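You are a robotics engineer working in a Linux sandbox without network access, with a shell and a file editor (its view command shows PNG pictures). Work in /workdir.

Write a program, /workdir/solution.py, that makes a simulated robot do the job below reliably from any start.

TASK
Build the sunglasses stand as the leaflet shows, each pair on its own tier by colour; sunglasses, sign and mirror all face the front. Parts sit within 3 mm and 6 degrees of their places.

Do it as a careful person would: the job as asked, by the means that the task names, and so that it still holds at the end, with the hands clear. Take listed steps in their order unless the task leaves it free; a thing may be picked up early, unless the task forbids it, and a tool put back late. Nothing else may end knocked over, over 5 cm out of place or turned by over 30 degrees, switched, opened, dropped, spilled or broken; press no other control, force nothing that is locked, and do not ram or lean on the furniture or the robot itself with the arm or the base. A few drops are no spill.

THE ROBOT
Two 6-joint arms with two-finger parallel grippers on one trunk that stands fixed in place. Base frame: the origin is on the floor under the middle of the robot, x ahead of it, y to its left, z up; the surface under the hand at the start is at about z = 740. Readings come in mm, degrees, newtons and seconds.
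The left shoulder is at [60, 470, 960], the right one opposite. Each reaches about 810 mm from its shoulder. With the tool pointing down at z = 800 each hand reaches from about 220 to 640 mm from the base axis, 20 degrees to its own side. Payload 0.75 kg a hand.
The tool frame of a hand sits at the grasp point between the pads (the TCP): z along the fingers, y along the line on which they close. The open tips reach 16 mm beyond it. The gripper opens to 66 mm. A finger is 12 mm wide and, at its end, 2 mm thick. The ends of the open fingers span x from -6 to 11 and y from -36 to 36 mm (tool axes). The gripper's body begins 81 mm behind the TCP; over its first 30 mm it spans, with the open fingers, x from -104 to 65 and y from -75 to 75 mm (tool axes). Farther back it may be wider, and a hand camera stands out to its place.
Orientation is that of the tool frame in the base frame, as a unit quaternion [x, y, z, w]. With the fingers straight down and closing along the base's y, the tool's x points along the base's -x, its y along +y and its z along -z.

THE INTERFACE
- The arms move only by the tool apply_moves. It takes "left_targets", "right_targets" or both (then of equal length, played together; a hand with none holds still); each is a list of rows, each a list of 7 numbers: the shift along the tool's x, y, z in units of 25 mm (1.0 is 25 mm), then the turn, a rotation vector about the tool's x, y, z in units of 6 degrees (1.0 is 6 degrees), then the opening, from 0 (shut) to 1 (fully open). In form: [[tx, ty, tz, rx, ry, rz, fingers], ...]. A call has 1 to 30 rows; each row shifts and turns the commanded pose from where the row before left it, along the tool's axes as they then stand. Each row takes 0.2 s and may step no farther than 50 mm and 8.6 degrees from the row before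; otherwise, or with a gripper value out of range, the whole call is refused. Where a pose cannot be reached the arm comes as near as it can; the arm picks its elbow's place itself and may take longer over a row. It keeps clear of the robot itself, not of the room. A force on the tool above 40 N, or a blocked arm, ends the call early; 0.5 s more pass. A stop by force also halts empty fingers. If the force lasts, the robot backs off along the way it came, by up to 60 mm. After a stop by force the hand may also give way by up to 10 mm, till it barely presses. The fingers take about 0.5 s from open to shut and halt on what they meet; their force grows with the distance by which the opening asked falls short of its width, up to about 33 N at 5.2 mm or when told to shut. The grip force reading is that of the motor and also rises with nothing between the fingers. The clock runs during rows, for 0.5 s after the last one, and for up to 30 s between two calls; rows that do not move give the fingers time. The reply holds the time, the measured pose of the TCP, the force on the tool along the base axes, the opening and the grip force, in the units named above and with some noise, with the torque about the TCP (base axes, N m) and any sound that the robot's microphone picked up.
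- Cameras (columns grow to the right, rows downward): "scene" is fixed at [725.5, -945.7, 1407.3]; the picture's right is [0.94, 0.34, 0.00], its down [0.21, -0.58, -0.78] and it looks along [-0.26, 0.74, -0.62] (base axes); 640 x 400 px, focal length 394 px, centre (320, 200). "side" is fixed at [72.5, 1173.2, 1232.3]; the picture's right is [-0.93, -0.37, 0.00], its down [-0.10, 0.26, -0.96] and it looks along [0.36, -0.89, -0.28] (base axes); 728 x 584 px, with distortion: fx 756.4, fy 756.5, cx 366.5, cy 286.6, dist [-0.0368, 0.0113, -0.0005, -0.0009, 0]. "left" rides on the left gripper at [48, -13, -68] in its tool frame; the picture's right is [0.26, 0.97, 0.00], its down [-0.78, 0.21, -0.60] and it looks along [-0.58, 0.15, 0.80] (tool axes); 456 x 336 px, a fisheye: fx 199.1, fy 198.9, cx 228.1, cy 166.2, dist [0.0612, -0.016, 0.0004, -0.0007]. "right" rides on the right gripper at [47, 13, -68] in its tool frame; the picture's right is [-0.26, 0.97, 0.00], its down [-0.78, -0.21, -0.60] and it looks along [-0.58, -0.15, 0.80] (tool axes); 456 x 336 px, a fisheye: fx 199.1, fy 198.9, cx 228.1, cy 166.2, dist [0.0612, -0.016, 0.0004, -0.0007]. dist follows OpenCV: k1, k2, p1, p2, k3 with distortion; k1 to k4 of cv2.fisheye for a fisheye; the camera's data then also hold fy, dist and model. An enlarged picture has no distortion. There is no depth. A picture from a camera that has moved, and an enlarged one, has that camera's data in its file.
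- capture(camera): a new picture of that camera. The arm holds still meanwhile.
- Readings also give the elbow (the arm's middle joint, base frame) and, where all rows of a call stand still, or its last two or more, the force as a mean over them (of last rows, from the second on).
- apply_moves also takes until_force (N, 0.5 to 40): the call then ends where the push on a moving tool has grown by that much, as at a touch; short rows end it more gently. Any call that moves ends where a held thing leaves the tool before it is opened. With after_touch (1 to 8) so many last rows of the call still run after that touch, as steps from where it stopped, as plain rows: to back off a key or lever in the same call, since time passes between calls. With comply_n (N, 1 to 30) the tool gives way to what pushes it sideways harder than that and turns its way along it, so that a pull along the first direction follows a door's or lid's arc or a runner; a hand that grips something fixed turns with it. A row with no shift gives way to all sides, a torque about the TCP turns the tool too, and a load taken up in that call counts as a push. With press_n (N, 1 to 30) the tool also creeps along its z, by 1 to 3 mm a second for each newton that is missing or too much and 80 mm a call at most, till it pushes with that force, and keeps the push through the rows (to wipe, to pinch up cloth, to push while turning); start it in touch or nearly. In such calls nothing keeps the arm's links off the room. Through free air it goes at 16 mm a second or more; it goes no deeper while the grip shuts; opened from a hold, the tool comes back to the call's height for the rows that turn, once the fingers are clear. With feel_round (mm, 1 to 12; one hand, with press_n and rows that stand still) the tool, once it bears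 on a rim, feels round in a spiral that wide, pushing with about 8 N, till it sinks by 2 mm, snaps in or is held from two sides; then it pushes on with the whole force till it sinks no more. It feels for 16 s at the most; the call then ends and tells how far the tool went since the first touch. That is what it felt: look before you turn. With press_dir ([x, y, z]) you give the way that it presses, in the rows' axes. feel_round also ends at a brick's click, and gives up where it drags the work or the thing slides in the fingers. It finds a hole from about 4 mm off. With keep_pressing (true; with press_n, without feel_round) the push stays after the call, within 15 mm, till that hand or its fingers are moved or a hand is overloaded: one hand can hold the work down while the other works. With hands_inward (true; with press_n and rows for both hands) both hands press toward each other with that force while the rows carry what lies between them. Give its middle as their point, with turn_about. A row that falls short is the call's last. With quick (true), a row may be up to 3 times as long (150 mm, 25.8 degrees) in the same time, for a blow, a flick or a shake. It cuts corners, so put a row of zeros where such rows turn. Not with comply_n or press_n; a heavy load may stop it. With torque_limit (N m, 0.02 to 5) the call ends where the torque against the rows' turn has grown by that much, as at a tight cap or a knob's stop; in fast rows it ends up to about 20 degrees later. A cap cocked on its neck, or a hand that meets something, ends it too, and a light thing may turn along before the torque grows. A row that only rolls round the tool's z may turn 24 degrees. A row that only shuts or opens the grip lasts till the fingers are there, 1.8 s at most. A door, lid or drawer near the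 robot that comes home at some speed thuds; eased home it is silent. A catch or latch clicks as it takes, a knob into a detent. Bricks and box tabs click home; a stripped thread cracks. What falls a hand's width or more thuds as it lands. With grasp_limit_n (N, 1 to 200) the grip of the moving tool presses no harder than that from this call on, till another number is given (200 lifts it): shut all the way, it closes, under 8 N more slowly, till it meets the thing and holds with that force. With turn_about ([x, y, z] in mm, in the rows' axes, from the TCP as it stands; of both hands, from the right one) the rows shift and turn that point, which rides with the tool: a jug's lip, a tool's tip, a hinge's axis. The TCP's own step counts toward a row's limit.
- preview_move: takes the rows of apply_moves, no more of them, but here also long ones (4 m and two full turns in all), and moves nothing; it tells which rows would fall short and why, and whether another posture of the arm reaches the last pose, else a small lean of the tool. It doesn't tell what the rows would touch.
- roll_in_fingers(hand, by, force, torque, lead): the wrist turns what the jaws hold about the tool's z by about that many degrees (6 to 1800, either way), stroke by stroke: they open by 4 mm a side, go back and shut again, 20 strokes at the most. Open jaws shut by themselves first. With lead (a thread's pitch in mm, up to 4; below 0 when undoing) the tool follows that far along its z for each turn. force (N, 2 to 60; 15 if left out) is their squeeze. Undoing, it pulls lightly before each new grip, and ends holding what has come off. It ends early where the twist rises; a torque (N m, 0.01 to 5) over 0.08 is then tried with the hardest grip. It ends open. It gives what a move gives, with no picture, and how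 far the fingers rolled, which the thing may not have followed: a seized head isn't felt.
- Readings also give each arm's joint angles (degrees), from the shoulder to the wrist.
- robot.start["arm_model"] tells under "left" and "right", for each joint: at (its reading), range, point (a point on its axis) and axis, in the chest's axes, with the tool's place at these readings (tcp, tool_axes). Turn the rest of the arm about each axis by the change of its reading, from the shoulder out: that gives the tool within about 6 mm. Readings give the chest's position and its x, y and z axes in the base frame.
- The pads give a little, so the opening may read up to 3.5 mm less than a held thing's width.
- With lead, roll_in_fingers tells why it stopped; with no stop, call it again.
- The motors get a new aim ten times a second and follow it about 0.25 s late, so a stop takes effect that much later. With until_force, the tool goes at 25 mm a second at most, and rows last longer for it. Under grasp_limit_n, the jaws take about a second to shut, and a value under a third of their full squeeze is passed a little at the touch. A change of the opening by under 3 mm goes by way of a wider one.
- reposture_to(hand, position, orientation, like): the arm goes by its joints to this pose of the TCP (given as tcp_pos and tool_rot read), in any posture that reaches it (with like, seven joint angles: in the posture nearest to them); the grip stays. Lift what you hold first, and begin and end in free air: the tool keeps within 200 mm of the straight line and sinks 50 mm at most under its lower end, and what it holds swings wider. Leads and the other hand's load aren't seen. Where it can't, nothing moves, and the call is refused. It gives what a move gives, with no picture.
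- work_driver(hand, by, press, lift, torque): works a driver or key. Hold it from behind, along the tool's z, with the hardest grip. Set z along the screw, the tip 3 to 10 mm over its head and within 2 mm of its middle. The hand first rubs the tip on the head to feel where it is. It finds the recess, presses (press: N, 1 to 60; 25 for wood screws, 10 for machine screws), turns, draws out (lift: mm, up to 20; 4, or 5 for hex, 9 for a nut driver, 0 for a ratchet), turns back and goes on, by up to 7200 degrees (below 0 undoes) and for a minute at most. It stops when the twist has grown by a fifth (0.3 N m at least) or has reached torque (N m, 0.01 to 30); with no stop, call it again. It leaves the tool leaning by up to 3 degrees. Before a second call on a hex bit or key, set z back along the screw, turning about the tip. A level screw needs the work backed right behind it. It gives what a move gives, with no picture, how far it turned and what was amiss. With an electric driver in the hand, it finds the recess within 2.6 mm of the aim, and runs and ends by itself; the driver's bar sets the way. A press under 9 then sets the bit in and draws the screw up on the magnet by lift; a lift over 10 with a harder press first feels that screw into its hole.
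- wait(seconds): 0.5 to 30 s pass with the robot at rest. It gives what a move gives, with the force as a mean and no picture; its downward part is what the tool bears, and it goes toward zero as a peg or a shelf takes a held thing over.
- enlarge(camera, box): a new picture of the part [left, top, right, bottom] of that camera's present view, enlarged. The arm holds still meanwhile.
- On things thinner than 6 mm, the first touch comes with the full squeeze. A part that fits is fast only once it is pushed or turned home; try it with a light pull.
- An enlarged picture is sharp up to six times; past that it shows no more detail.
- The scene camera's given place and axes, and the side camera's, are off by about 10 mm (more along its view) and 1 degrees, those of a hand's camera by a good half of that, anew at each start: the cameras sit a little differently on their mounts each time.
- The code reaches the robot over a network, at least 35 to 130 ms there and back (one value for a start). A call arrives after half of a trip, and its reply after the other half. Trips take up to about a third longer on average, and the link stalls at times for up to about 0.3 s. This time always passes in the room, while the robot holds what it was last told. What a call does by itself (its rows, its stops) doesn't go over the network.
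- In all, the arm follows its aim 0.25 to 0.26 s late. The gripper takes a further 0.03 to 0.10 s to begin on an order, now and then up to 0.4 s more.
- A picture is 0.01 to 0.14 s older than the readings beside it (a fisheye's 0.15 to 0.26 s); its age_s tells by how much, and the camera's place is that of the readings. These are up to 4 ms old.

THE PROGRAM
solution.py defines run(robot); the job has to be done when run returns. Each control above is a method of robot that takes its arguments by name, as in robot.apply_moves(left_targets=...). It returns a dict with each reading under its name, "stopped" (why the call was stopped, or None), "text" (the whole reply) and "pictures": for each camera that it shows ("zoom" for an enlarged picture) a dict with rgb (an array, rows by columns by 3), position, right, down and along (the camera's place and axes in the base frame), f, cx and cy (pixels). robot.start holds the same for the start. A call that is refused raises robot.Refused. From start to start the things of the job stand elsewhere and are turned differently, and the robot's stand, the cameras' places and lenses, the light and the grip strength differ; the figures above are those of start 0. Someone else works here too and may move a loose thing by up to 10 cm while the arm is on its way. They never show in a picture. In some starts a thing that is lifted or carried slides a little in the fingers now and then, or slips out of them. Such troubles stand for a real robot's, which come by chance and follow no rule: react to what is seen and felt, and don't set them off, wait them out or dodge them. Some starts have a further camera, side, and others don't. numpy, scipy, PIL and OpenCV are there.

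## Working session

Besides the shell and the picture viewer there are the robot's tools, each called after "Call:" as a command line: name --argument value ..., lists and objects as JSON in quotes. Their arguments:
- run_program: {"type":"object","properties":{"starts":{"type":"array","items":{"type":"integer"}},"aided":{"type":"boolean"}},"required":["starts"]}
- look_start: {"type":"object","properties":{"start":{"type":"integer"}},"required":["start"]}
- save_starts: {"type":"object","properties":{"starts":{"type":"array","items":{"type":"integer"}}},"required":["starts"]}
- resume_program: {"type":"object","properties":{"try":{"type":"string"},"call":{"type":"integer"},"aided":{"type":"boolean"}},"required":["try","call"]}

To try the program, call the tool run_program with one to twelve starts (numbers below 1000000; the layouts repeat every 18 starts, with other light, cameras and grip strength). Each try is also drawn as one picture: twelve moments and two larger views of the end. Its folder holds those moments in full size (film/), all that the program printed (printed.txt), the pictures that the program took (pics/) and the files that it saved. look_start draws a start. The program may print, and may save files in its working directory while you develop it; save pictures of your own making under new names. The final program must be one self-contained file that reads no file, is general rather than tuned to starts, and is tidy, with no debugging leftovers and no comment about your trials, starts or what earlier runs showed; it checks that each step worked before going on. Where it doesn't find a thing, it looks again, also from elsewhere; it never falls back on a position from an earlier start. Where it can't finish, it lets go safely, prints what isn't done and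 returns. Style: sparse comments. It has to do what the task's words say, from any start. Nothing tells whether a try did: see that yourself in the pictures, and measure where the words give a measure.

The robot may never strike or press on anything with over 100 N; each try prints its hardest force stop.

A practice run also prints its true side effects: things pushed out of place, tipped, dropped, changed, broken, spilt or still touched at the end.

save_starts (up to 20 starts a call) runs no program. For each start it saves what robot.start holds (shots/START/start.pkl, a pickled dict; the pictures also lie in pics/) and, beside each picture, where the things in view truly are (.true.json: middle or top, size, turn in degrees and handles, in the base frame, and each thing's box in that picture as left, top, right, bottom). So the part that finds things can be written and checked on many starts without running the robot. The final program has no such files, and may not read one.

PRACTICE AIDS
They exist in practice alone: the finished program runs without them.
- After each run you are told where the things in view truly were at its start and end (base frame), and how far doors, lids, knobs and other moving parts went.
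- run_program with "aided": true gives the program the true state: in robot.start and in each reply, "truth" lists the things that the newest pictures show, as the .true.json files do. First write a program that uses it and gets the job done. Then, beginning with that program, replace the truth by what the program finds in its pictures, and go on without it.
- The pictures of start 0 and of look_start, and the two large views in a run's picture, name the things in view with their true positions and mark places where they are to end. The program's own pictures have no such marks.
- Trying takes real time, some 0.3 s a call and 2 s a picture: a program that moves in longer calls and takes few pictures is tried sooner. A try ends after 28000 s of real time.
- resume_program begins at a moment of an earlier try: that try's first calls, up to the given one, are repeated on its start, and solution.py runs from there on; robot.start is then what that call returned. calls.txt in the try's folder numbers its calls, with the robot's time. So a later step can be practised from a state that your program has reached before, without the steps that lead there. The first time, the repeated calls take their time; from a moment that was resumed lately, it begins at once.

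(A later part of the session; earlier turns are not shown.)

```bash
cd /workdir; cat src/h_cell.py src/i_hands.py
```

```text
from g_plan import *  #D
import dbg  #D

# ---------------------------------------------------------------- looking and moving

class Cell(World):
    """The two arms at the table: they look, find things and move without touching them."""

    def __init__(self, robot):
        super().__init__([Arm(robot, "right"), Arm(robot, "left")])
        self.lost = []
        for arm in self.arms:
            arm.home = arm.ik(pose((310, arm.side * 540, 1040), pointing(arm.side * 15, 0)))

    def obstacles(self, *but, more=()):
        return Obstacles([(part.shape, part.T) for part in self.parts if not part.hand and part not in but] + [*more])

    def hand(self, arm):
        return spheres(arm, max(arm.opening, arm.width), arm.held and (arm.held.shape, arm.held.T))

    def travel(self, arm, goal):
        for other in self.arms:
            if other is not arm and abs(other.q - other.home).max() > 5 and goal is not arm.home:
                self.travel(other, other.home)
        path = route(arm, goal, self.obstacles(), self.hand(arm))
        if not path:
            raise Trouble("no free way for the %s arm" % arm.name)
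        if arm.move(path):
            raise Trouble("the %s arm was stopped on its way" % arm.name)

    def reach(self, arm, T, pace=0.5, touching=False):
        """Moves the tool to the pose T in a straight line."""
        here = arm.tool()
        way = twist(inv(here) @ T)
        n = 1 + int(max(norm(way[:3]) / 12, norm(way[3:]) / 4))
        q, ease = reachable(arm, np.array([here @ nudge(way * (i + 1) / n) for i in range(n)]))
        if ease.min() < -9:
            raise Trouble("out of the %s arm's reach" % arm.name)
        if arm.move(q, pace, touching):
            raise Trouble("the %s arm was stopped" % arm.name)

    def look(self, arm, points, *first):
        """Takes a picture of these points and refines the poses of the known parts in it; tells which fitted."""
        pic = arm.zoom(points)
        self.age(arm)
        middle, fits, absent = np.mean(points, 0), {}, []
        nearest = sorted(self.parts, key=lambda p: norm(app(p.where(), p.shape.centre) - middle))
        for part in [*first, *(p for p in nearest if p not in first and p.hand in (None, arm))]:
            cam = app(self.predict(arm, part)[0], part.shape.edges[::9, :3])
            if len(fits) < 7 and (pic.inside(pic.project(cam)) & (cam[:, 2] > 15)).mean() > 0.25 * (part not in first):
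                fits[part] = fit = self.track(arm, pic, part)
                plain = fit.expected > 0.5 and np.median(cam[:, 2]) < 430 and part.kind not in ("holder", "leaflet")
                if plain and not (fit.good or part.built or part.hand) and fit.score < 0.3 and fit.fill < 0.75:
                    absent.append(part)
        dbg.looked(self, arm, pic, fits)  #D
        for part in absent:
            self.forget(part)
        if any(self.missing(kind) for kind in SHAPES):
            self.discover(arm, pic)
        return [part for part, fit in fits.items() if fit.good]

    def track(self, arm, pic, part):
        """Fits a part where it should be; failing that, a loose or held part is sought a little farther off."""
        fit = self.fit(arm, pic, part)
        if not fit.good and not part.built and (fit.expected > 0.4 or part.hand):
            before = self.cov.copy()
            self.blur([part], np.array([6, 1, 6, 4, 12, 3]) if part.hand else on_table(9, 7))
            wider = self.fit(arm, pic, part)
            if wider.good and wider.score > 0.42:
                fit = wider
                dbg.log("  wider", part.kind)  #D
            else:
                self.cov = before
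        if fit.good:
            self.absorb(arm, part, fit)
        if part.kind in SLOTS and fit.score > 0.45 and fit.facing < -0.3 and not (part.hand or part.built):
            dbg.log("  flip", part.kind)  #D
            self.tie(part, part, HALF_TURN, on_table(0.5, 0.5))
        return fit

    def forget(self, part):
        dbg.log("  forget", part.kind, part.where()[:3, 3])  #D
        self.lost.append(part.where()[:3, 3])
        self.parts.remove(part)

    def view(self, target, distance, slope=0, skip=0):
        """Takes the better placed arm to where it sees the target; tells which, or None."""
        obstacles = self.obstacles()
        options = [(cost + 15 * (arm.side * target[1] < 0), i, q) for i, arm in enumerate(self.arms) for cost, q in
                   itertools.islice(viewpoints(arm, target, distance, obstacles, self.hand(arm), slope), skip, skip + 1)]
        if not options:
            return None
        _, i, q = min(options, key=lambda option: option[0])
        self.travel(self.arms[i], q)
        return self.arms[i]

    def scan(self, target, distance=330, slope=0, skip=0, span=0.58):
        arm = self.view(target, distance, slope, skip)
        if arm:
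            self.look(arm, target + span * distance * lattice((-1, 1), (-1, 1), (0,)) @ arm.camera()[:3, :3].T)

    def discover(self, arm, pic):
        wanted = [(kind, pose((0, 0, HOLDER_TOP * (kind in SLOTS)))) for kind in SHAPES
                  if self.missing(kind) and kind != "holder"]
        found = self.search(arm, pic, wanted, lambda xy: (abs(xy - [540, -60]) < [340, 720]).all(1))
        for part in [part for part in found if part.kind in SLOTS][:1]:
            self.place_holder(part)
        dbg.found(self, arm, pic, found)  #D

    def the(self, kind):
        return next((part for part in self.parts if part.kind == kind), None)

    def place_holder(self, part):
        """The holder stands under the sign or the mirror, with the other of the two in its second slot."""
        holder = self.the("holder") or self.add("holder", part.T, np.ones(6))
        self.tie(holder, part, inv(SLOTS[part.kind]), on_table(0.5, 0.5))
        for kind in SLOTS:
            other = self.the(kind) or self.add(kind, part.T, np.ones(6))
            if not (other is part or other.built or other.hand):
                self.tie(other, holder, SLOTS[kind], on_table(0.5, 0.5))

    def survey(self):
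        for arm in self.arms:
            for opening in (24, OPEN):
                arm.jaws(opening)
                self.locate_camera(arm, arm.enlarge([120, 60, 336, 276]))
        for x, y in [(360, 330), (380, 110), (560, 110), (560, 350)]:
            self.scan(np.array([x, y, TABLE + 15]))
        for y in (240, 450, 0, -250, -500):
            if self.missing("leaflet"):
                self.scan(np.array([740, y, TABLE + 130]), 500, 65, span=0.7)
        for x, y in [(560, -110), (360, -130), (350, -350), (370, -550), (530, -520), (520, -320), (690, -520),
                     (690, -310), (690, -110)]:
            self.scan(np.array([x, y, TABLE + 15]))
        self.find_missing()

    def find_missing(self):
        """Looks for what is missing, first near where it was lost, then all over and from other sides."""
        spots = lattice((330, 490, 650), range(450, -601, -175), (TABLE + 15,))
        for distance, slope, skip in ((330, 0, 0), (300, 30, 1), (420, 50, 2)):
            near = self.lost[-1] if self.lost else np.array([400, 500, 0])
            for spot in [near * [1, 1, 0] + spots[0] * Z, *sorted(spots, key=lambda spot: norm((spot - near)[:2]))]:
                if not any(self.missing(kind) for kind in SHAPES):
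                    return
                self.scan(spot, distance, slope, skip)
from h_cell import *  #D

# ---------------------------------------------------------------- picking and placing

GRIPS = {kind: Grips(kind) for kind in PINCHES}
HOVER = 55


class Hands(Cell):
    """Picks parts up, sets them down and fits them into one another."""

    def costs(self, kind, T, obstacles, rise=HOVER):
        """What each grip of each arm costs on a part that lies at T."""
        grips = GRIPS[kind]
        return np.array([access(arm, T @ grips.poses, grips.openings, obstacles, rise) for arm in self.arms]) + grips.costs

    def watch(self, arm, part, *others, around=None):
        points = app(part.where(), part.shape.corners)
        if around is not None:
            points = np.r_[points, app(around, lattice((-45, 45), (-45, 45), (-25, 10)))]
        return self.look(arm, points, part, *others)

    def approach(self, part, arm, grip, opening):
        """Takes the open hand down to the pose grip in the part's frame, by sight."""
        arm.opening = opening
        self.travel(arm, arm.joints(raised(part.T @ grip, HOVER)))
        self.blur([part], on_table(1, 1))
        if part not in self.watch(arm, part):
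            raise Trouble("the %s is not where it was" % part.kind)
        if not np.isfinite(access(arm, (part.T @ grip)[None], np.array([opening]), self.obstacles(part), HOVER)[0]):
            raise Trouble("the %s has moved" % part.kind)
        self.reach(arm, raised(part.T @ grip, 25))
        self.reach(arm, raised(part.T @ grip, 5))
        self.watch(arm, part)

    def grasp(self, part, arm, g, skew=0):
        """Shuts the fingers on a part; a skewed hand turns it square to the pads."""
        grips = GRIPS[part.kind]
        grip, width, opening = grips.poses[g], grips.widths[g], grips.openings[g] + 0.5 * abs(skew)
        dbg.log("GRASP", part.kind, arm.name, g, part.T[:3, 3], "tilt", np.degrees(np.arcsin(grip[2, 0])).round())  #D
        aim = about(app(grip, PINCH), skew) @ grip
        self.approach(part, arm, aim, opening)
        for _ in range(4):
            self.reach(arm, part.T @ aim)
            miss = app(inv(part.T) @ arm.tool(), PINCH) - app(grip, PINCH)
            dbg.log("  at grip", miss)  #D
            if norm(miss[:2]) < 2 and abs(miss[2]) < 1.2:
                break
        arm.jaws(0)
        dbg.log("  width", arm.width, width)  #D
        if not -4.5 < arm.width - width < 2 + 0.2 * abs(skew) or arm.width < 1:
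            arm.jaws(opening)
            self.reach(arm, raised(arm.tool(), HOVER))
            raise Trouble("the fingers missed the %s" % part.kind)
        shift = app(inv(arm.tool()) @ part.T, app(grip, PINCH)) - PINCH
        self.put(part, pose(shift * [1, 0, 1]) @ inv(grip), np.array([2, 0.3, 2, 0.6, 2, 0.6]), arm)
        arm.held = part
        return opening

    def pick(self, part, arm, g):
        self.grasp(part, arm, g)
        self.reach(arm, raised(arm.tool(), HOVER - 10))
        self.check_held(arm)
        dbg.log("  held", twist(pose(-PINCH) @ part.T @ GRIPS[part.kind].poses[g] @ pose(PINCH)))  #D

    def drag(self, part, arm, g, goal, skew=0):
        """Slides a part over the table in the grip, without lifting it."""
        opening, bias = self.grasp(part, arm, g, skew), arm.bias.copy()
        for _ in range(4):
            miss = (goal - part.where())[:3, 3] * [1, 1, 0]
            if norm(miss) > 5:
                self.reach(arm, goal @ inv(part.T), 0.15)
            dbg.log("  drag", miss, twist(inv(goal) @ part.where()), arm.force)  #D
        arm.relax(bias)
        self.release(arm, opening)
        self.put(part, flat(*part.T[:2, 3], TABLE + HOLDER_TOP * (part.kind in SLOTS), heading(part.T[:3, 0])),
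                 on_table(4, 4))
        if part.kind in SLOTS:
            self.place_holder(part)
        self.reach(arm, raised(arm.tool(), HOVER))
        self.watch(arm, part)

    def draw_in(self, part):
        """Slides a part that no grip reaches towards a shoulder, with the shut fingertips pressed on its top."""
        spots = part.shape.spots[part.shape.spots[:, 3:6] @ part.T[2, :3] > 0.9, :3]
        spots, others, everything = app(part.T, spots), self.obstacles(part), self.obstacles()
        arm = min(self.arms, key=lambda arm: norm(arm.shoulder - part.T[:3, 3]))
        away = heading(part.T[:3, 3] - arm.shoulder)
        R = np.array([pointing(away, tilt) @ spin(2, roll) for tilt, roll in lattice(range(10, 51, 8), (0, 180))])
        tips = R @ np.array([[-1.6, 0, 16], [8.3, 0, 16]]).T
        tips = np.where(tips[:, 2:, 0] < tips[:, 2:, 1], tips[..., 0], tips[..., 1])
        T = pose(spots[:, None] - tips, R).reshape(-1, 4, 4)
        spots, middle = np.repeat(spots, len(R), 0), app(part.T, part.shape.centre)
        off = abs(app(inv(part.T), spots) - part.shape.centre) / (part.shape.high - part.shape.low)
        cost = access(arm, raised(T, 3), np.zeros(len(T)), everything, HOVER) + 60 * off[:, :2].sum(1)
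        cost += 0.5 * norm(spots - arm.shoulder, axis=1) + 30 * (1 + T[:, 2, 2])
        outline = app(part.T, part.shape.edges[::len(part.shape.edges) // 60, :3])

        def price(shift):
            room = others.distance(outline + np.linspace(0.2, 1, 5)[:, None, None] * shift, table=False).min()
            return min(self.costs(part.kind, pose(shift) @ part.T, others).min(), 150) + 4 * max(8 - room, 0) + 0.2 * norm(shift)

        shift = min((-far * spin(2, away + turn)[:, 0] for far, turn in lattice((50, 80, 110), (0, -30, 30))), key=price)
        if not np.isfinite(cost.min()):
            raise Trouble("the %s is out of reach" % part.kind)
        touch = inv(part.T) @ T[cost.argmin()]
        dbg.log("DRAW", part.kind, part.T[:3, 3], app(inv(part.T), spots[cost.argmin()]), shift, price(shift))  #D
        self.approach(part, arm, touch, 0)
        start = raised(part.T @ touch, -9)
        self.reach(arm, start, 0.15, True)
        dbg.log("  pressed", twist(inv(part.T @ touch) @ arm.tool()), arm.force)  #D
        before = arm.tool()
        self.reach(arm, pose(shift) @ start, 0.15, True)
        dbg.log("  drawn", (arm.tool() - before)[:3, 3], arm.force)  #D
        self.put(part, pose((arm.tool() - before)[:3, 3] * [1, 1, 0]) @ part.T, on_table(12, 10))
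        self.reach(arm, raised(arm.tool(), HOVER + 25))
        self.watch(arm, part)
        dbg.log("  now", part.T[:3, 3], heading(part.T[:3, 0]))  #D

    def check_held(self, arm, *others, around=None):
        seen = self.watch(arm, arm.held, *others, around=around)
        if arm.held not in seen:
            raise Trouble("the %s does not show in the hand" % arm.held.kind)
        return seen

    def carry(self, arm, goal, pace=0.2, touching=False):
        """Takes the held part to a pose; tells by how much the readings miss it."""
        self.reach(arm, goal @ inv(arm.held.T), pace, touching)
        miss = twist(inv(goal) @ arm.held.where())
        dbg.log("  carry", "T" if touching else " ", miss, arm.force)  #D
        return miss

    def align(self, arm, goal, within):
        for _ in range(6):
            if norm(self.carry(arm, goal)[:2]) < within:
                break

    def release(self, arm, opening):
        part, T = arm.held, arm.held.where()
        arm.jaws(opening)
        arm.held = None
        self.put(part, T, np.array([2, 2, 2, 1, 1, 1.5]))
        return part

    def set_down(self, arm, goal, opening):
        self.travel(arm, arm.joints(raised(goal, 35) @ inv(arm.held.T)))
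        self.blur([arm.held], np.array([0.7, 0.2, 0.7, 0.5, 1.5, 0.5]))
        self.check_held(arm)
        self.carry(arm, raised(goal, 8))
        self.carry(arm, raised(goal, -3), touching=True)
        part = self.release(arm, opening)
        self.put(part, flat(*part.T[:2, 3], TABLE, heading(part.T[:3, 0])), on_table(3, 2))
        self.reach(arm, raised(arm.tool(), HOVER))
        self.watch(arm, part)

    def peek(self, arm, goal, height, parent):
        """The posture beside the goal from which the camera sees most of what is to take the held part."""
        points = app(parent.T, parent.shape.edges[:, :3])
        points = points[np.argsort(norm(points - goal[:3, 3] - 15 * Z, axis=1))[:200:2]]
        shifts = np.r_[[0 * X], 45 * spin(2, np.arange(0, 360, 45))[:, :, 0]] + height * Z
        T = goal @ pose(shifts) @ inv(arm.held.T)
        q, ease = reachable(arm, T)
        solids = np.r_[moved(arm.held.shape.screen, arm.held.T), fingers(arm.width, -60).screen]
        shows = [1 - hidden(app(inv(t @ arm.eye()), points), moved(solids, inv(arm.eye()))).mean() for t in T]
        free = (ease > 0) & (self.obstacles().clearance(arm, q, self.hand(arm)) > 12)
        return q[np.argmax(np.where(free, shows, 0) + 0.05 * (np.arange(len(q)) == 0))]

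    def enter_slot(self, arm, goal, depth):
        """Dips one corner of a tab into its slot, slides it against two walls and rights it there."""
        half = TABS[arm.held.kind]

        def leaning(signs, x, y, z, pitch, roll):
            corner = np.r_[signs * half, -depth]
            R = spin(1, signs[0] * np.degrees(pitch / half[0] / 2)) @ spin(0, -signs[1] * roll)
            return goal @ pose(np.r_[signs * (half + [x, y]), z], R) @ pose(-corner)

        def ease(signs):
            q, ease = reachable(arm, leaning(signs, -4, -half[1], 0, 8, 20)[None] @ inv(arm.held.T))
            return min(ease[0], self.obstacles().clearance(arm, q, spheres(arm, arm.width))[0])

        signs = max(lattice((1, -1), (1, -1)), key=ease)
        self.carry(arm, leaning(signs, -4, -half[1], 10, 8, 20), 0.5)
        self.align(arm, leaning(signs, -4, -half[1], 3, 8, 20), 1.2)
        for stage in ((-4, -half[1], -2.5, 8, 20), (-4, 1.5, -4, 8, 16), (-4, 1, -4.5, 8, 3), (2.5, 0.5, -5, 8, 0),
                      (1.5, 0, -8, 4, 0)):
            self.carry(arm, leaning(signs, *stage), 0.1, True)

    def enter_over(self, arm, goal, depth):
        self.carry(arm, raised(goal, depth + 6))
        self.align(arm, raised(goal, depth + 2), 0.7)
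        self.carry(arm, raised(goal, max(depth - 6, -1)), 0.1, True)

    def insert(self, arm, parent, place, depth, opening):
        """Fits the held part at its place in the parent's frame."""
        part, stand = arm.held, [p for p in self.parts if p.built]
        for attempt in range(6):
            self.travel(arm, self.peek(arm, parent.T @ place, depth + 28, parent))
            self.blur([part], np.array([0.7, 0.1, 0.7, 0.2, 1.5, 0.2]))
            self.blur(stand, on_table(1, 0.5))
            if parent not in self.check_held(arm, parent, around=parent.T @ place):
                raise Trouble("the %s does not show" % parent.kind)
            self.carry(arm, raised(parent.T @ place, depth + 22), 0.5)
            self.carry(arm, raised(parent.T @ place, depth + 12))
            self.check_held(arm, parent, around=parent.T @ place)
            goal = parent.T @ place
            dbg.checkpoint(self, "enter")  #D
            (self.enter_slot if part.kind in TABS else self.enter_over)(arm, goal, depth)
            height = (part.where() - goal)[2, 3]
            if height < depth - 2.5:
                self.carry(arm, raised(goal, -3), 0.15, True)
            self.blur([part], np.array([0.7, 0.1, 0.7, 0.3, 2, 0.3]))
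            self.age(arm, 0.3)
            self.check_held(arm, parent, around=goal)
            miss = twist(inv(parent.T @ place) @ part.where())
            dbg.log("  try", attempt, "height %.1f" % height, "seen", miss)  #D
            if miss[2] < 2.5:
                break
            self.carry(arm, raised(part.where(), depth + 22 - miss[2]))
        else:
            raise Trouble("the %s does not go in" % part.kind)
        T0 = arm.tool()  #D
        self.release(arm, opening)
        dbg.log("  released", twist(inv(T0) @ arm.tool()))  #D
        T0 = raised(arm.tool(), 30)  #D
        self.reach(arm, raised(arm.tool(), 30))
        dbg.log("  raised", twist(inv(T0) @ arm.tool()))  #D
        self.blur(stand, on_table(1, 0.7))
        self.watch(arm, part, parent, around=parent.T @ place)
        miss = twist(inv(parent.T @ place) @ part.T)
        dbg.log("  RESULT", part.kind, attempt, miss)  #D
        self.tie(part, parent, place @ flat(0, 0, 0, miss[5]), np.array([0.2, 0.2, 0.1, 0.1, 0.1, 0.3]))
        part.built = True
        self.reach(arm, raised(arm.tool(), 30))
```

```bash
cd /workdir; cat src/j_job.py src/c_parts.py src/dbg.py
```

```text
from i_hands import *  #D

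# ---------------------------------------------------------------- the job

RESTAGE = 45


def stand_at(T):
    poses = [T]
    for _, parent, place, _ in STEPS[1:]:
        poses.append(poses[parent] @ pose(place))
    return [(SHAPES[step[0]], T) for step, T in zip(STEPS, poses)]


def turns(kind):
    return [np.eye(4), HALF_TURN][:2 if SHAPES[kind].period == 180 else 1]


def track_between(start, end):
    n = 2 + int(norm((end - start)[:3, 3]) / 25)
    return pose(np.linspace(start[:3, 3], end[:3, 3], n), start[:3, :3])


class Job(Hands):
    def __init__(self, robot):
        super().__init__(robot)
        self.stand, self.site = [], None

    def loose(self, kind=None):
        return [p for p in self.parts if not p.built and p.kind in PINCHES and kind in (None, p.kind)]

    def fixtures(self, more=()):
        return Obstacles([(p.shape, p.T) for p in self.parts if p.kind in ("holder", "leaflet")] + [*more])

    def placing(self, kind, goal, obstacles, depth):
        """What each turn of the part, arm and grip costs at the goal."""
        costs = np.array([self.costs(kind, goal @ turn, obstacles, depth + 30) for turn in turns(kind)])
        return np.where(GRIPS[kind].firm, costs, np.inf)

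    def in_the_way(self, site):
        """The things that stand on the plinth's way to the site, or too near it."""
        plinth = self.the("plinth")

        def gap(part):
            local = app(inv(track_between(plinth.T, site)), app(part.T, part.shape.edges[::6, :3]))
            gaps = norm(np.maximum(abs(local[..., :2]) - [60, 86], 0), axis=-1)
            return min(gaps[1:].min() - 10, (gaps[-1] - np.where(local[-1, :, 2] > 40, 35, 0)).min())
        staying = norm((site - plinth.T)[:3, 3]) < 1
        return [part for part in self.parts if part is not plinth and gap(part) < (-9 if staying else 0)]

    def choose_site(self):
        """Where the stand is easiest to build. The plinth is too heavy to lift, so it keeps its heading."""
        here, fixtures = self.the("plinth").T, self.fixtures()
        taking = {}
        for kind in PINCHES:
            taking[kind] = np.array([self.costs(kind, p.T, fixtures) - GRIPS[kind].costs for p in self.loose(kind)])
            taking[kind] = np.minimum(taking[kind], np.inf if kind in SLOTS else RESTAGE).mean(0)
        sites = [here] + [pose((x, y, TABLE), here[:3, :3]) for x, y in lattice(range(330, 520, 30), range(-170, 200, 30))]
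        efforts = [sum(30 if part.kind in PINCHES and part.kind not in SLOTS else np.inf for part in self.in_the_way(site))
                   + 40 * (site is not here) + 0.1 * norm((site - here)[:3, 3]) for site in sites]
        best, chosen = np.inf, None
        for i in np.argsort(efforts):
            cost, stand = efforts[i], stand_at(sites[i])
            if app(sites[i], SHAPES["plinth"].corners)[:, 0].min() < 245 and i:
                continue
            for n in (18, 1, 3, 13, 4, 14, 5, 15, 17, 2, 16):
                if cost < best:
                    kind, _, _, depth = STEPS[n]
                    cost += (self.placing(kind, stand[n][1], self.fixtures(stand[:n]), depth) + taking[kind]).min()
            if cost < best:
                best, chosen = cost, sites[i]
        dbg.log("SITE", chosen is not None and chosen[:2, 3], heading(here[:3, 0]), best)  #D
        if chosen is None:
            raise Trouble("there is no place where the arms can build the stand")
        return chosen

    def shift(self, part, onward=None):
        """Moves a part to a free spot off the site from which it can be picked up for its onward way."""
        grips, others = GRIPS[part.kind], self.obstacles(part)
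        taking = self.costs(part.kind, part.T, others)
        track = [(SHAPES["plinth"], T) for T in track_between(self.the("plinth").T, self.site)]
        later = self.obstacles(part, more=stand_at(self.site) + track)
        spots = np.c_[RNG.uniform(300, 620, 1500), RNG.uniform(-680, 480, 1500), np.full(1500, TABLE)]
        spots = pose(spots, spin(2, RNG.uniform(0, 360, 1500)))
        outline = app(spots, part.shape.edges[::len(part.shape.edges) // 40, :3])
        room = later.distance(outline, table=False)
        far = norm(spots[:, :2, 3] - part.T[:2, 3], axis=1)
        bound = 0.02 * far + 0.8 * (50 - room) + np.where((room > 20) & (outline[..., 0].min(1) > 255), 0, np.inf)
        best = (np.inf,)
        for i in np.argsort(bound)[:150]:
            if bound[i] + taking.min() > best[0] - 25:
                break
            there = self.costs(part.kind, spots[i], later)
            cost = taking + there - grips.costs
            total = bound[i] + cost.min() + (there + (np.where(grips.firm, 0, np.inf) if onward is None else onward)).min()
            if total < best[0]:
                best = total, spots[i], *np.unravel_index(cost.argmin(), cost.shape)
        if not np.isfinite(best[0]):
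            raise Trouble("no way to move the %s" % part.kind)
        _, spot, a, g = best
        dbg.log("SHIFT", part.kind, part.T[:2, 3], spot[:2, 3], round(best[0]))  #D
        self.pick(part, self.arms[a], g)
        self.set_down(self.arms[a], spot, grips.openings[g])

    def bring(self, kind, goal, depth):
        """Picks up a part of this kind so that it can go to the goal; tells the arm, the turn and the opening."""
        grips = GRIPS[kind]
        for _ in range(5):
            options = []
            for part in self.loose(kind):
                others = self.obstacles(part)
                placing = self.placing(kind, goal, others, depth) - grips.costs
                taking = self.costs(kind, part.T, others)
                options.append(((taking + placing).min(), taking.min(), part, taking + placing, placing.min(0)))
            cost, taking, part, total, placing = min(options, key=lambda option: option[:2])
            if cost < (1e6 if kind in SLOTS else (placing + grips.costs).min() + RESTAGE):
                t, a, g = np.unravel_index(total.argmin(), total.shape)
                self.pick(part, self.arms[a], g)
                return self.arms[a], turns(kind)[t], grips.openings[g]
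            if np.isfinite(taking):
                self.shift(part, placing)
            else:
                self.draw_in(part)
        raise Trouble("no way to bring the %s" % kind)

    def turn_holder(self):
        """Where the sign or the mirror is out of reach, the holder is turned and drawn in a little by the sign."""
        sign, holder, grips = self.the("sign"), self.the("holder"), GRIPS["sign"]
        others, apart = self.obstacles(sign), self.obstacles(*map(self.the, ("holder", *SLOTS)))

        def price(move):
            around = [(SHAPES["holder"], move @ holder.T)]
            return sum(self.costs(kind, move @ self.the(kind).T, self.obstacles(*self.loose(), holder, more=around)).min()
                       for kind in SLOTS)
        if price(np.eye(4)) < 75:
            return
        options, arm = [], min(self.arms, key=lambda arm: norm(arm.shoulder - sign.T[:3, 3]))
        for skew, far, turn in lattice((0, -10, 10, -20, 20), (0, 15, 30), (0, -45, 45)):
            turned = about(sign.T[:3, 3], skew)
            move = pose(far * spin(2, heading(arm.shoulder - sign.T[:3, 3]) + turn)[:, 0]) @ turned
            cost = sum(access(arm, T @ sign.T @ grips.poses, grips.openings + 0.5 * abs(skew), others, HOVER)
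                       for T in (turned, move)) + grips.costs
            room = apart.distance(app(move @ holder.T, holder.shape.edges[:, :3]), table=False)
            options.append((price(move) + 0.3 * (cost.min() + far + abs(skew)) + 5 * max(5 - room, 0), cost.argmin(), move, skew))
        cost, g, move, skew = min(options, key=lambda option: option[0])
        dbg.log("HOLDER", price(np.eye(4)), cost, skew, (move @ holder.T - holder.T)[:2, 3])  #D
        if cost < price(np.eye(4)):
            self.drag(sign, arm, g, move @ sign.T, skew)

    def lay_plinth(self):
        plinth = self.the("plinth")
        for _ in range(4):
            self.site = self.choose_site()
            while self.in_the_way(self.site):
                self.shift(min(self.in_the_way(self.site), key=lambda p: self.costs(p.kind, p.T, self.obstacles(p)).min()))
            if norm((self.site - plinth.T)[:3, 3]) < 10:
                break
            track = track_between(plinth.T, self.site)
            costs = np.maximum.accumulate([self.costs("plinth", T, self.obstacles(plinth)) for T in track])
            costs = costs[1:] + 20 * np.arange(len(track) - 1)[::-1, None, None]
            if not np.isfinite(costs.min()):
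                raise Trouble("the plinth cannot be moved")
            i, a, g = np.unravel_index(costs.argmin(), costs.shape)
            self.drag(plinth, self.arms[a], g, track[i + 1])
        plinth.built = True
        self.stand.append(plinth)

    def add_part(self, kind, parent, place, depth):
        dbg.checkpoint(self, kind)  #D
        parent, plinth = self.stand[parent], self.stand[0]
        upright = next(turn for turn in (np.eye(4), HALF_TURN) if (parent.T @ turn)[:3, 0] @ plinth.T[:3, 0] > 0)
        place = upright @ pose(place)
        place = place @ flat(0, 0, 0, np.clip(heading((inv(parent.T @ place) @ plinth.T)[:3, 0]), -0.5, 0.5))
        arm, turn, opening = self.bring(kind, parent.T @ place, depth)
        part = arm.held
        self.insert(arm, parent, place @ turn, depth, opening)
        self.stand.append(part)

    def build(self):
        if not self.stand:
            dbg.checkpoint(self, "start")  #D
            self.turn_holder()
            self.lay_plinth()
        for step in STEPS[len(self.stand):]:
            self.add_part(*step)


def run(robot):
    robot = dbg.Counted(robot)  #D
    job = Job(robot)
    try:
        job.survey()
        dbg.save(job, "survey")  #D
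        job.build()
    except Trouble as trouble:
        print("Not done:", trouble)
    finally:  #D
        dbg.save(job)  #D
from b_shape import *  #D

# ---------------------------------------------------------------- the kit (front along -y, z = 0 where a part rests)


def plinth():
    shape = Shape().block(0, 0, 0, 22, 120, 172, 10, 0.3, BLACK).hole(0, -72, 22, 81, 5.9, ANY)
    return shape.block(0, 26, 22, 36, 24, 48, 2, 0.2, WALNUT).tenon(26, 36, 74, 12, 22, WALNUT).done()


def beam():
    shape = Shape().block(0, 0, 0, 12, 28, 160, 4, 0.3, OAK).block(0, 0, 12, 24, 24, 48, 2, 0.3, OAK)
    for y in (-66, 66):
        shape.tenon(y, 12, 21.3, 18, 7, OAK)
    return shape.hole(0, 0, 24, 12.9, 22.9, OAK).done()


def temple_bar():
    shape = Shape().block(0, 0, 0, 10, 166, 24, 0.8, 0.8, OAK).hole(0, 0, 10, 18.6, 7.6, OAK)
    for x in (-79.5, 79.5):
        shape.block(x, 0, 10, 17, 7, 24, 0.8, 0.8, OAK)
    return shape.done()


def grooved_bar():
    shape = Shape().block(0, 0, 0, 10, 120, 24, 0.8, 0.8, WALNUT).hole(0, 0, 10, 18.6, 7.6, WALNUT)
    for y in (-8.8, 8.8):
        shape.block(0, y, 10, 15, 120, 6.4, 0.8, 0.8, WALNUT)
    return shape.done()


def post():
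    return Shape().block(0, 0, 0, 54, 24, 48, 2, 0.2, WALNUT).tenon(0, 54, 92, 12, 22, WALNUT).done()


def cap():
    return Shape().block(0, 0, 0, 53.5, 51.7, 37.7, 2.3, 0.1, OAK).hole(0, 0, 53.5, 36.8, 6.8, OAK).done()


def sunglasses(half, power, tint, sweep=0.0):
    shape = Shape().rod((-7, 0, half + 8), (7, 0, half + 8), 6, 8, 1.4, tint)
    for k in (-1, 1):
        rims = [oval(0, 0, 30.7 - inset, half - inset, power) for inset in (1.4, 3.3)]
        outer, inner = (p + [k * 36.5, 0, half] + sweep * np.outer(np.maximum(k * p[:, 0], 0) * p[:, 2].clip(0), Z + k * X)
                        for p in rims)
        shape.plate(outer, 6, 1.4, tint)
        for face in (Y, -Y):
            shape.loop(inner + 1.6 * face, -1, face, 1.4, tint)
        shape.rod((k * 65, 0, half + 11), (k * 71.8, 0, half + 11), 6, 10, 1.4, tint, True)
        shape.rod((k * 69.5, 3, half + 11), (k * 69.5, 96, half + 11), 3.2, 8, 1.3, tint)
        shape.rod((k * 69.5, 96, half + 11), (k * 69.5, 133, 1.5), 3.2, 8, 1.3, tint, True)
    return shape.done()


def sign():
    shape = Shape().block(0, 0, -10, 28, 80, 5, 0.2, 0.2, RED, False)
    shape.loop(oval(0, 14.5, 37.2, 11.2, 2, 0.1) - 2.6 * Y, 0, -Y, 0, RED, -1)
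    for z, tint in ((1.5, RED), (7, WHITE), (22, WHITE), (27, RED)):
        shape.patch(np.array([0, -2.5, z]), 40 * X, 0.1 * Z, -Y, tint)
    for x in (-38.7, 38.7):
        shape.patch(np.array([x, -2.5, 14]), 0.1 * X, 14 * Z, -Y, RED)
    return shape.patch(np.array([0, 2.5, 14]), 40 * X, 14 * Z, Y, RED).done()


def mirror():
    shape = Shape().plate(oval(0, 31, 49, 30, 2, 15), 6.2, 1, WALNUT).box(pose((0, 0, -5)), (36, 6, 10))
    shape.loop(oval(0, 31, 45.3, 26.2, 2, 12) - 3.1 * Y, 0, -Y, 0, WALNUT, -1)
    shape.spots += [[*p, *Z, WALNUT] for p in np.linspace((-35, 0, 62), (35, 0, 62), 8)]
    for face, tint in ((-Y, GLASS), (Y, WALNUT)):
        shape.patch(31 * Z + 3.1 * face, 40 * X, 24 * Z, face, tint)
    return shape.done()


def holder():
    return Shape().block(0, 0, 0, 18, 110.3, 80, 6, 0.5, WHITE).done()


def leaflet(width=426, height=303, lean=29.7):
    shape, board = Shape(), pose((0, 0, 2), spin(0, -lean))
    up, back = board[:3, 2], board[:3, 1]
    shape.box(board @ pose((0, 2, height / 2)), (width, 4, height)).box(pose((0, 85, 60)), (width, 60, 120))
    rim = app(board, oval(0, height / 2, width / 2, height / 2, 2, 0.1))
    for p, t in zip(rim, unit(np.roll(rim, -1, 0) - np.roll(rim, 1, 0))):
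        shape.edges.append([*p, *t, *-back, *-back, 0, ANY, -1])
    shape.patch(app(board, [0, 0, height / 2]), 0.63 * width * X, 0.62 * height * up, -back, PRINT)
    halo = app(board, oval(0, height / 2, width / 2 + 14, height / 2 + 14, 2, 10))
    shape.spots += [[*p, *-back, BLANK] for p in halo[::2] if p[2] > 0]
    return shape.done(False)


SHAPES = {"plinth": plinth(), "beam": beam(), "temple bar": temple_bar(), "grooved bar": grooved_bar(),
          "post": post(), "cap": cap(), "sign": sign(), "mirror": mirror(), "holder": holder(), "leaflet": leaflet(),
          "yellow sunglasses": sunglasses(21.5, 3.3, YELLOW), "teal sunglasses": sunglasses(20.8, 2, TEAL, 0.005),
          "pink sunglasses": sunglasses(23.2, 2, PINK)}
COUNT = {kind: 3 if kind in ("beam", "temple bar", "grooved bar", "post") else 1 for kind in SHAPES}
HOLDER_TOP = 18.0
TABS = {"sign": np.array([40, 2.5]), "mirror": np.array([18, 3])}
SLOTS = {"sign": pose((0, -25, HOLDER_TOP)), "mirror": pose((0, 25, HOLDER_TOP))}


def leaflet_steps():
    """Each step's part, the earlier step whose part takes it, its place there and how deep it goes in."""
    steps, core, top = [("plinth", 0, (0, 0, 0), 0), ("sign", 0, (0, -72, 22), 10)], 0, np.array([0, 26, 36])
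    for colour in ("yellow", "teal", "pink"):
        n = len(steps)
        steps += [("beam", core, top, 38), ("temple bar", n, (0, 66, 12), 9), ("grooved bar", n, (0, -66, 12), 9),
                  (colour + " sunglasses", n + 2, (0, 0, 10), 5), ("post", core, top + 24 * Z, 14)]
        core, top = n + 4, 54 * Z
    return steps + [("cap", core, top, 38), ("mirror", core + 1, (0, 0, 53.5), 10)]


STEPS = leaflet_steps()
import pickle, time, os, numpy as np, cv2
ON = os.path.basename(os.path.dirname(os.getcwd())) == 'runs'
N = [0]; SHOT = [0]; MOVES = []; LOOKS = []; T0 = time.time()
def log(*a):
    if ON:
        with open('log.txt', 'a') as f: print('%4d' % (time.time() - T0), *a, file=f)
    else: print(*a)
np.set_printoptions(precision=1, suppress=True, linewidth=170)
def overlay(W, arm, pic, parts, name):
    import d_vision as D
    im = pic.rgb.copy()
    for p, col in parts:
        tr = D.Trace(pic, p.shape, W.predict(arm, p)[0], W.screens(arm, p), 3, 400)
        for u, v in tr.uv: cv2.circle(im, (int(round(u * 8)), int(round(v * 8))), 4, col, -1, cv2.LINE_AA, 3)
    os.makedirs('o', exist_ok=True); cv2.imwrite('o/%s.jpg' % name, im[..., ::-1], [cv2.IMWRITE_JPEG_QUALITY, 90])
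def short(k): return k.replace(' sunglasses', '').replace('temple bar', 'tbar').replace('grooved bar', 'gbar')
def looked(W, arm, pic, fits):
    if not ON: return
    N[0] += 1
    log('L%d' % N[0], arm.name[0], ' '.join('%s%s[%.2f %.2f %.2f n%d s%.1f]' % ('' if f.good else '!', short(p.kind), f.score, f.weakest, f.fill, f.n, f.strain) for p, f in fits.items()))
    overlay(W, arm, pic, [(p, (0, 255, 0) if f.good else (255, 0, 0)) for p, f in fits.items()], '%03d' % N[0])
    LOOKS.append(dict(n=N[0], shot=SHOT[0] - 1, arm=arm.name, f=pic.f, c=pic.c, white=pic.white, C=arm.camera(), eye=arm.eye(), width=arm.width, q=arm.q, parts=[(p.kind, p.where(), bool(p.hand), p.built, (fits[p].score, fits[p].n) if p in fits else (0, 0)) for p in W.parts]))
def found(W, arm, pic, parts):
    if not ON: return
    log('  found', ' '.join('%s%s %.2f' % (short(p.kind), p.T[:2, 3].round(), p.score) for p in parts))
    log('  tried', ' '.join('%s%s[%.2f %.2f %.2f]' % (short(k), T[:2, 3].round(), f.score, f.weakest, f.fill) for f, k, T in W.tried if f.score > .25))
    if parts: overlay(W, arm, pic, [(p, (0, 255, 255) if p in parts else (0, 255, 0)) for p in W.parts if p.hand in (None, arm)], '%03d' % N[0])
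def moved(arm, start, sent, path):
    MOVES.append(dict(arm=arm.name, start=start, sent=sent, path=np.array(path), cmd=arm.command, q=arm.q, force=arm.force, tau=arm.weight(arm.q), look=N[0]))
def save(W, name='state'):
    if not ON: return
    pickle.dump(dict(parts=[(p.kind, p.T, p.built) for p in W.parts], cal=[a.cal for a in W.arms], moves=MOVES, looks=LOOKS), open(name + '.pkl', 'wb'))

CALLS = [0]
class Counted:
    def __init__(s, r): s.r = r; s.start = r.start
    def __getattr__(s, n):
        f = getattr(s.r, n)
        def g(**k):
            CALLS[0] += 1; out = f(**k)
            if out.get('stopped') or k.get('press_n'): log('  REPLY', out['stopped'], '|', ' '.join(l for l in out['text'].split('\n') if not l.startswith(('left_', 'right_', 'chest', 'time')))[:330])
            return out
        return g
def checkpoint(job, label=''):
    if not ON: return
    robot = job.arms[0].robot; shapes = [p.shape for p in job.parts]
    for a in job.arms: a.robot = None
    for p in job.parts: p.shape = None
    os.makedirs('ck', exist_ok=True); pickle.dump(job, open('ck/%d.pkl' % CALLS[0], 'wb'))
    for a in job.arms: a.robot = robot
    for p, s in zip(job.parts, shapes): p.shape = s
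    log('CHECKPOINT', CALLS[0], label)
def restore(robot, run, call):
    import c_parts
    job = pickle.load(open('/workdir/runs/%s/ck/%d.pkl' % (run, call), 'rb')); CALLS[0] = call
    for a in job.arms: a.robot = Counted(robot) if robot else None
    for p in job.parts: p.shape = c_parts.SHAPES[p.kind]
    return job
```

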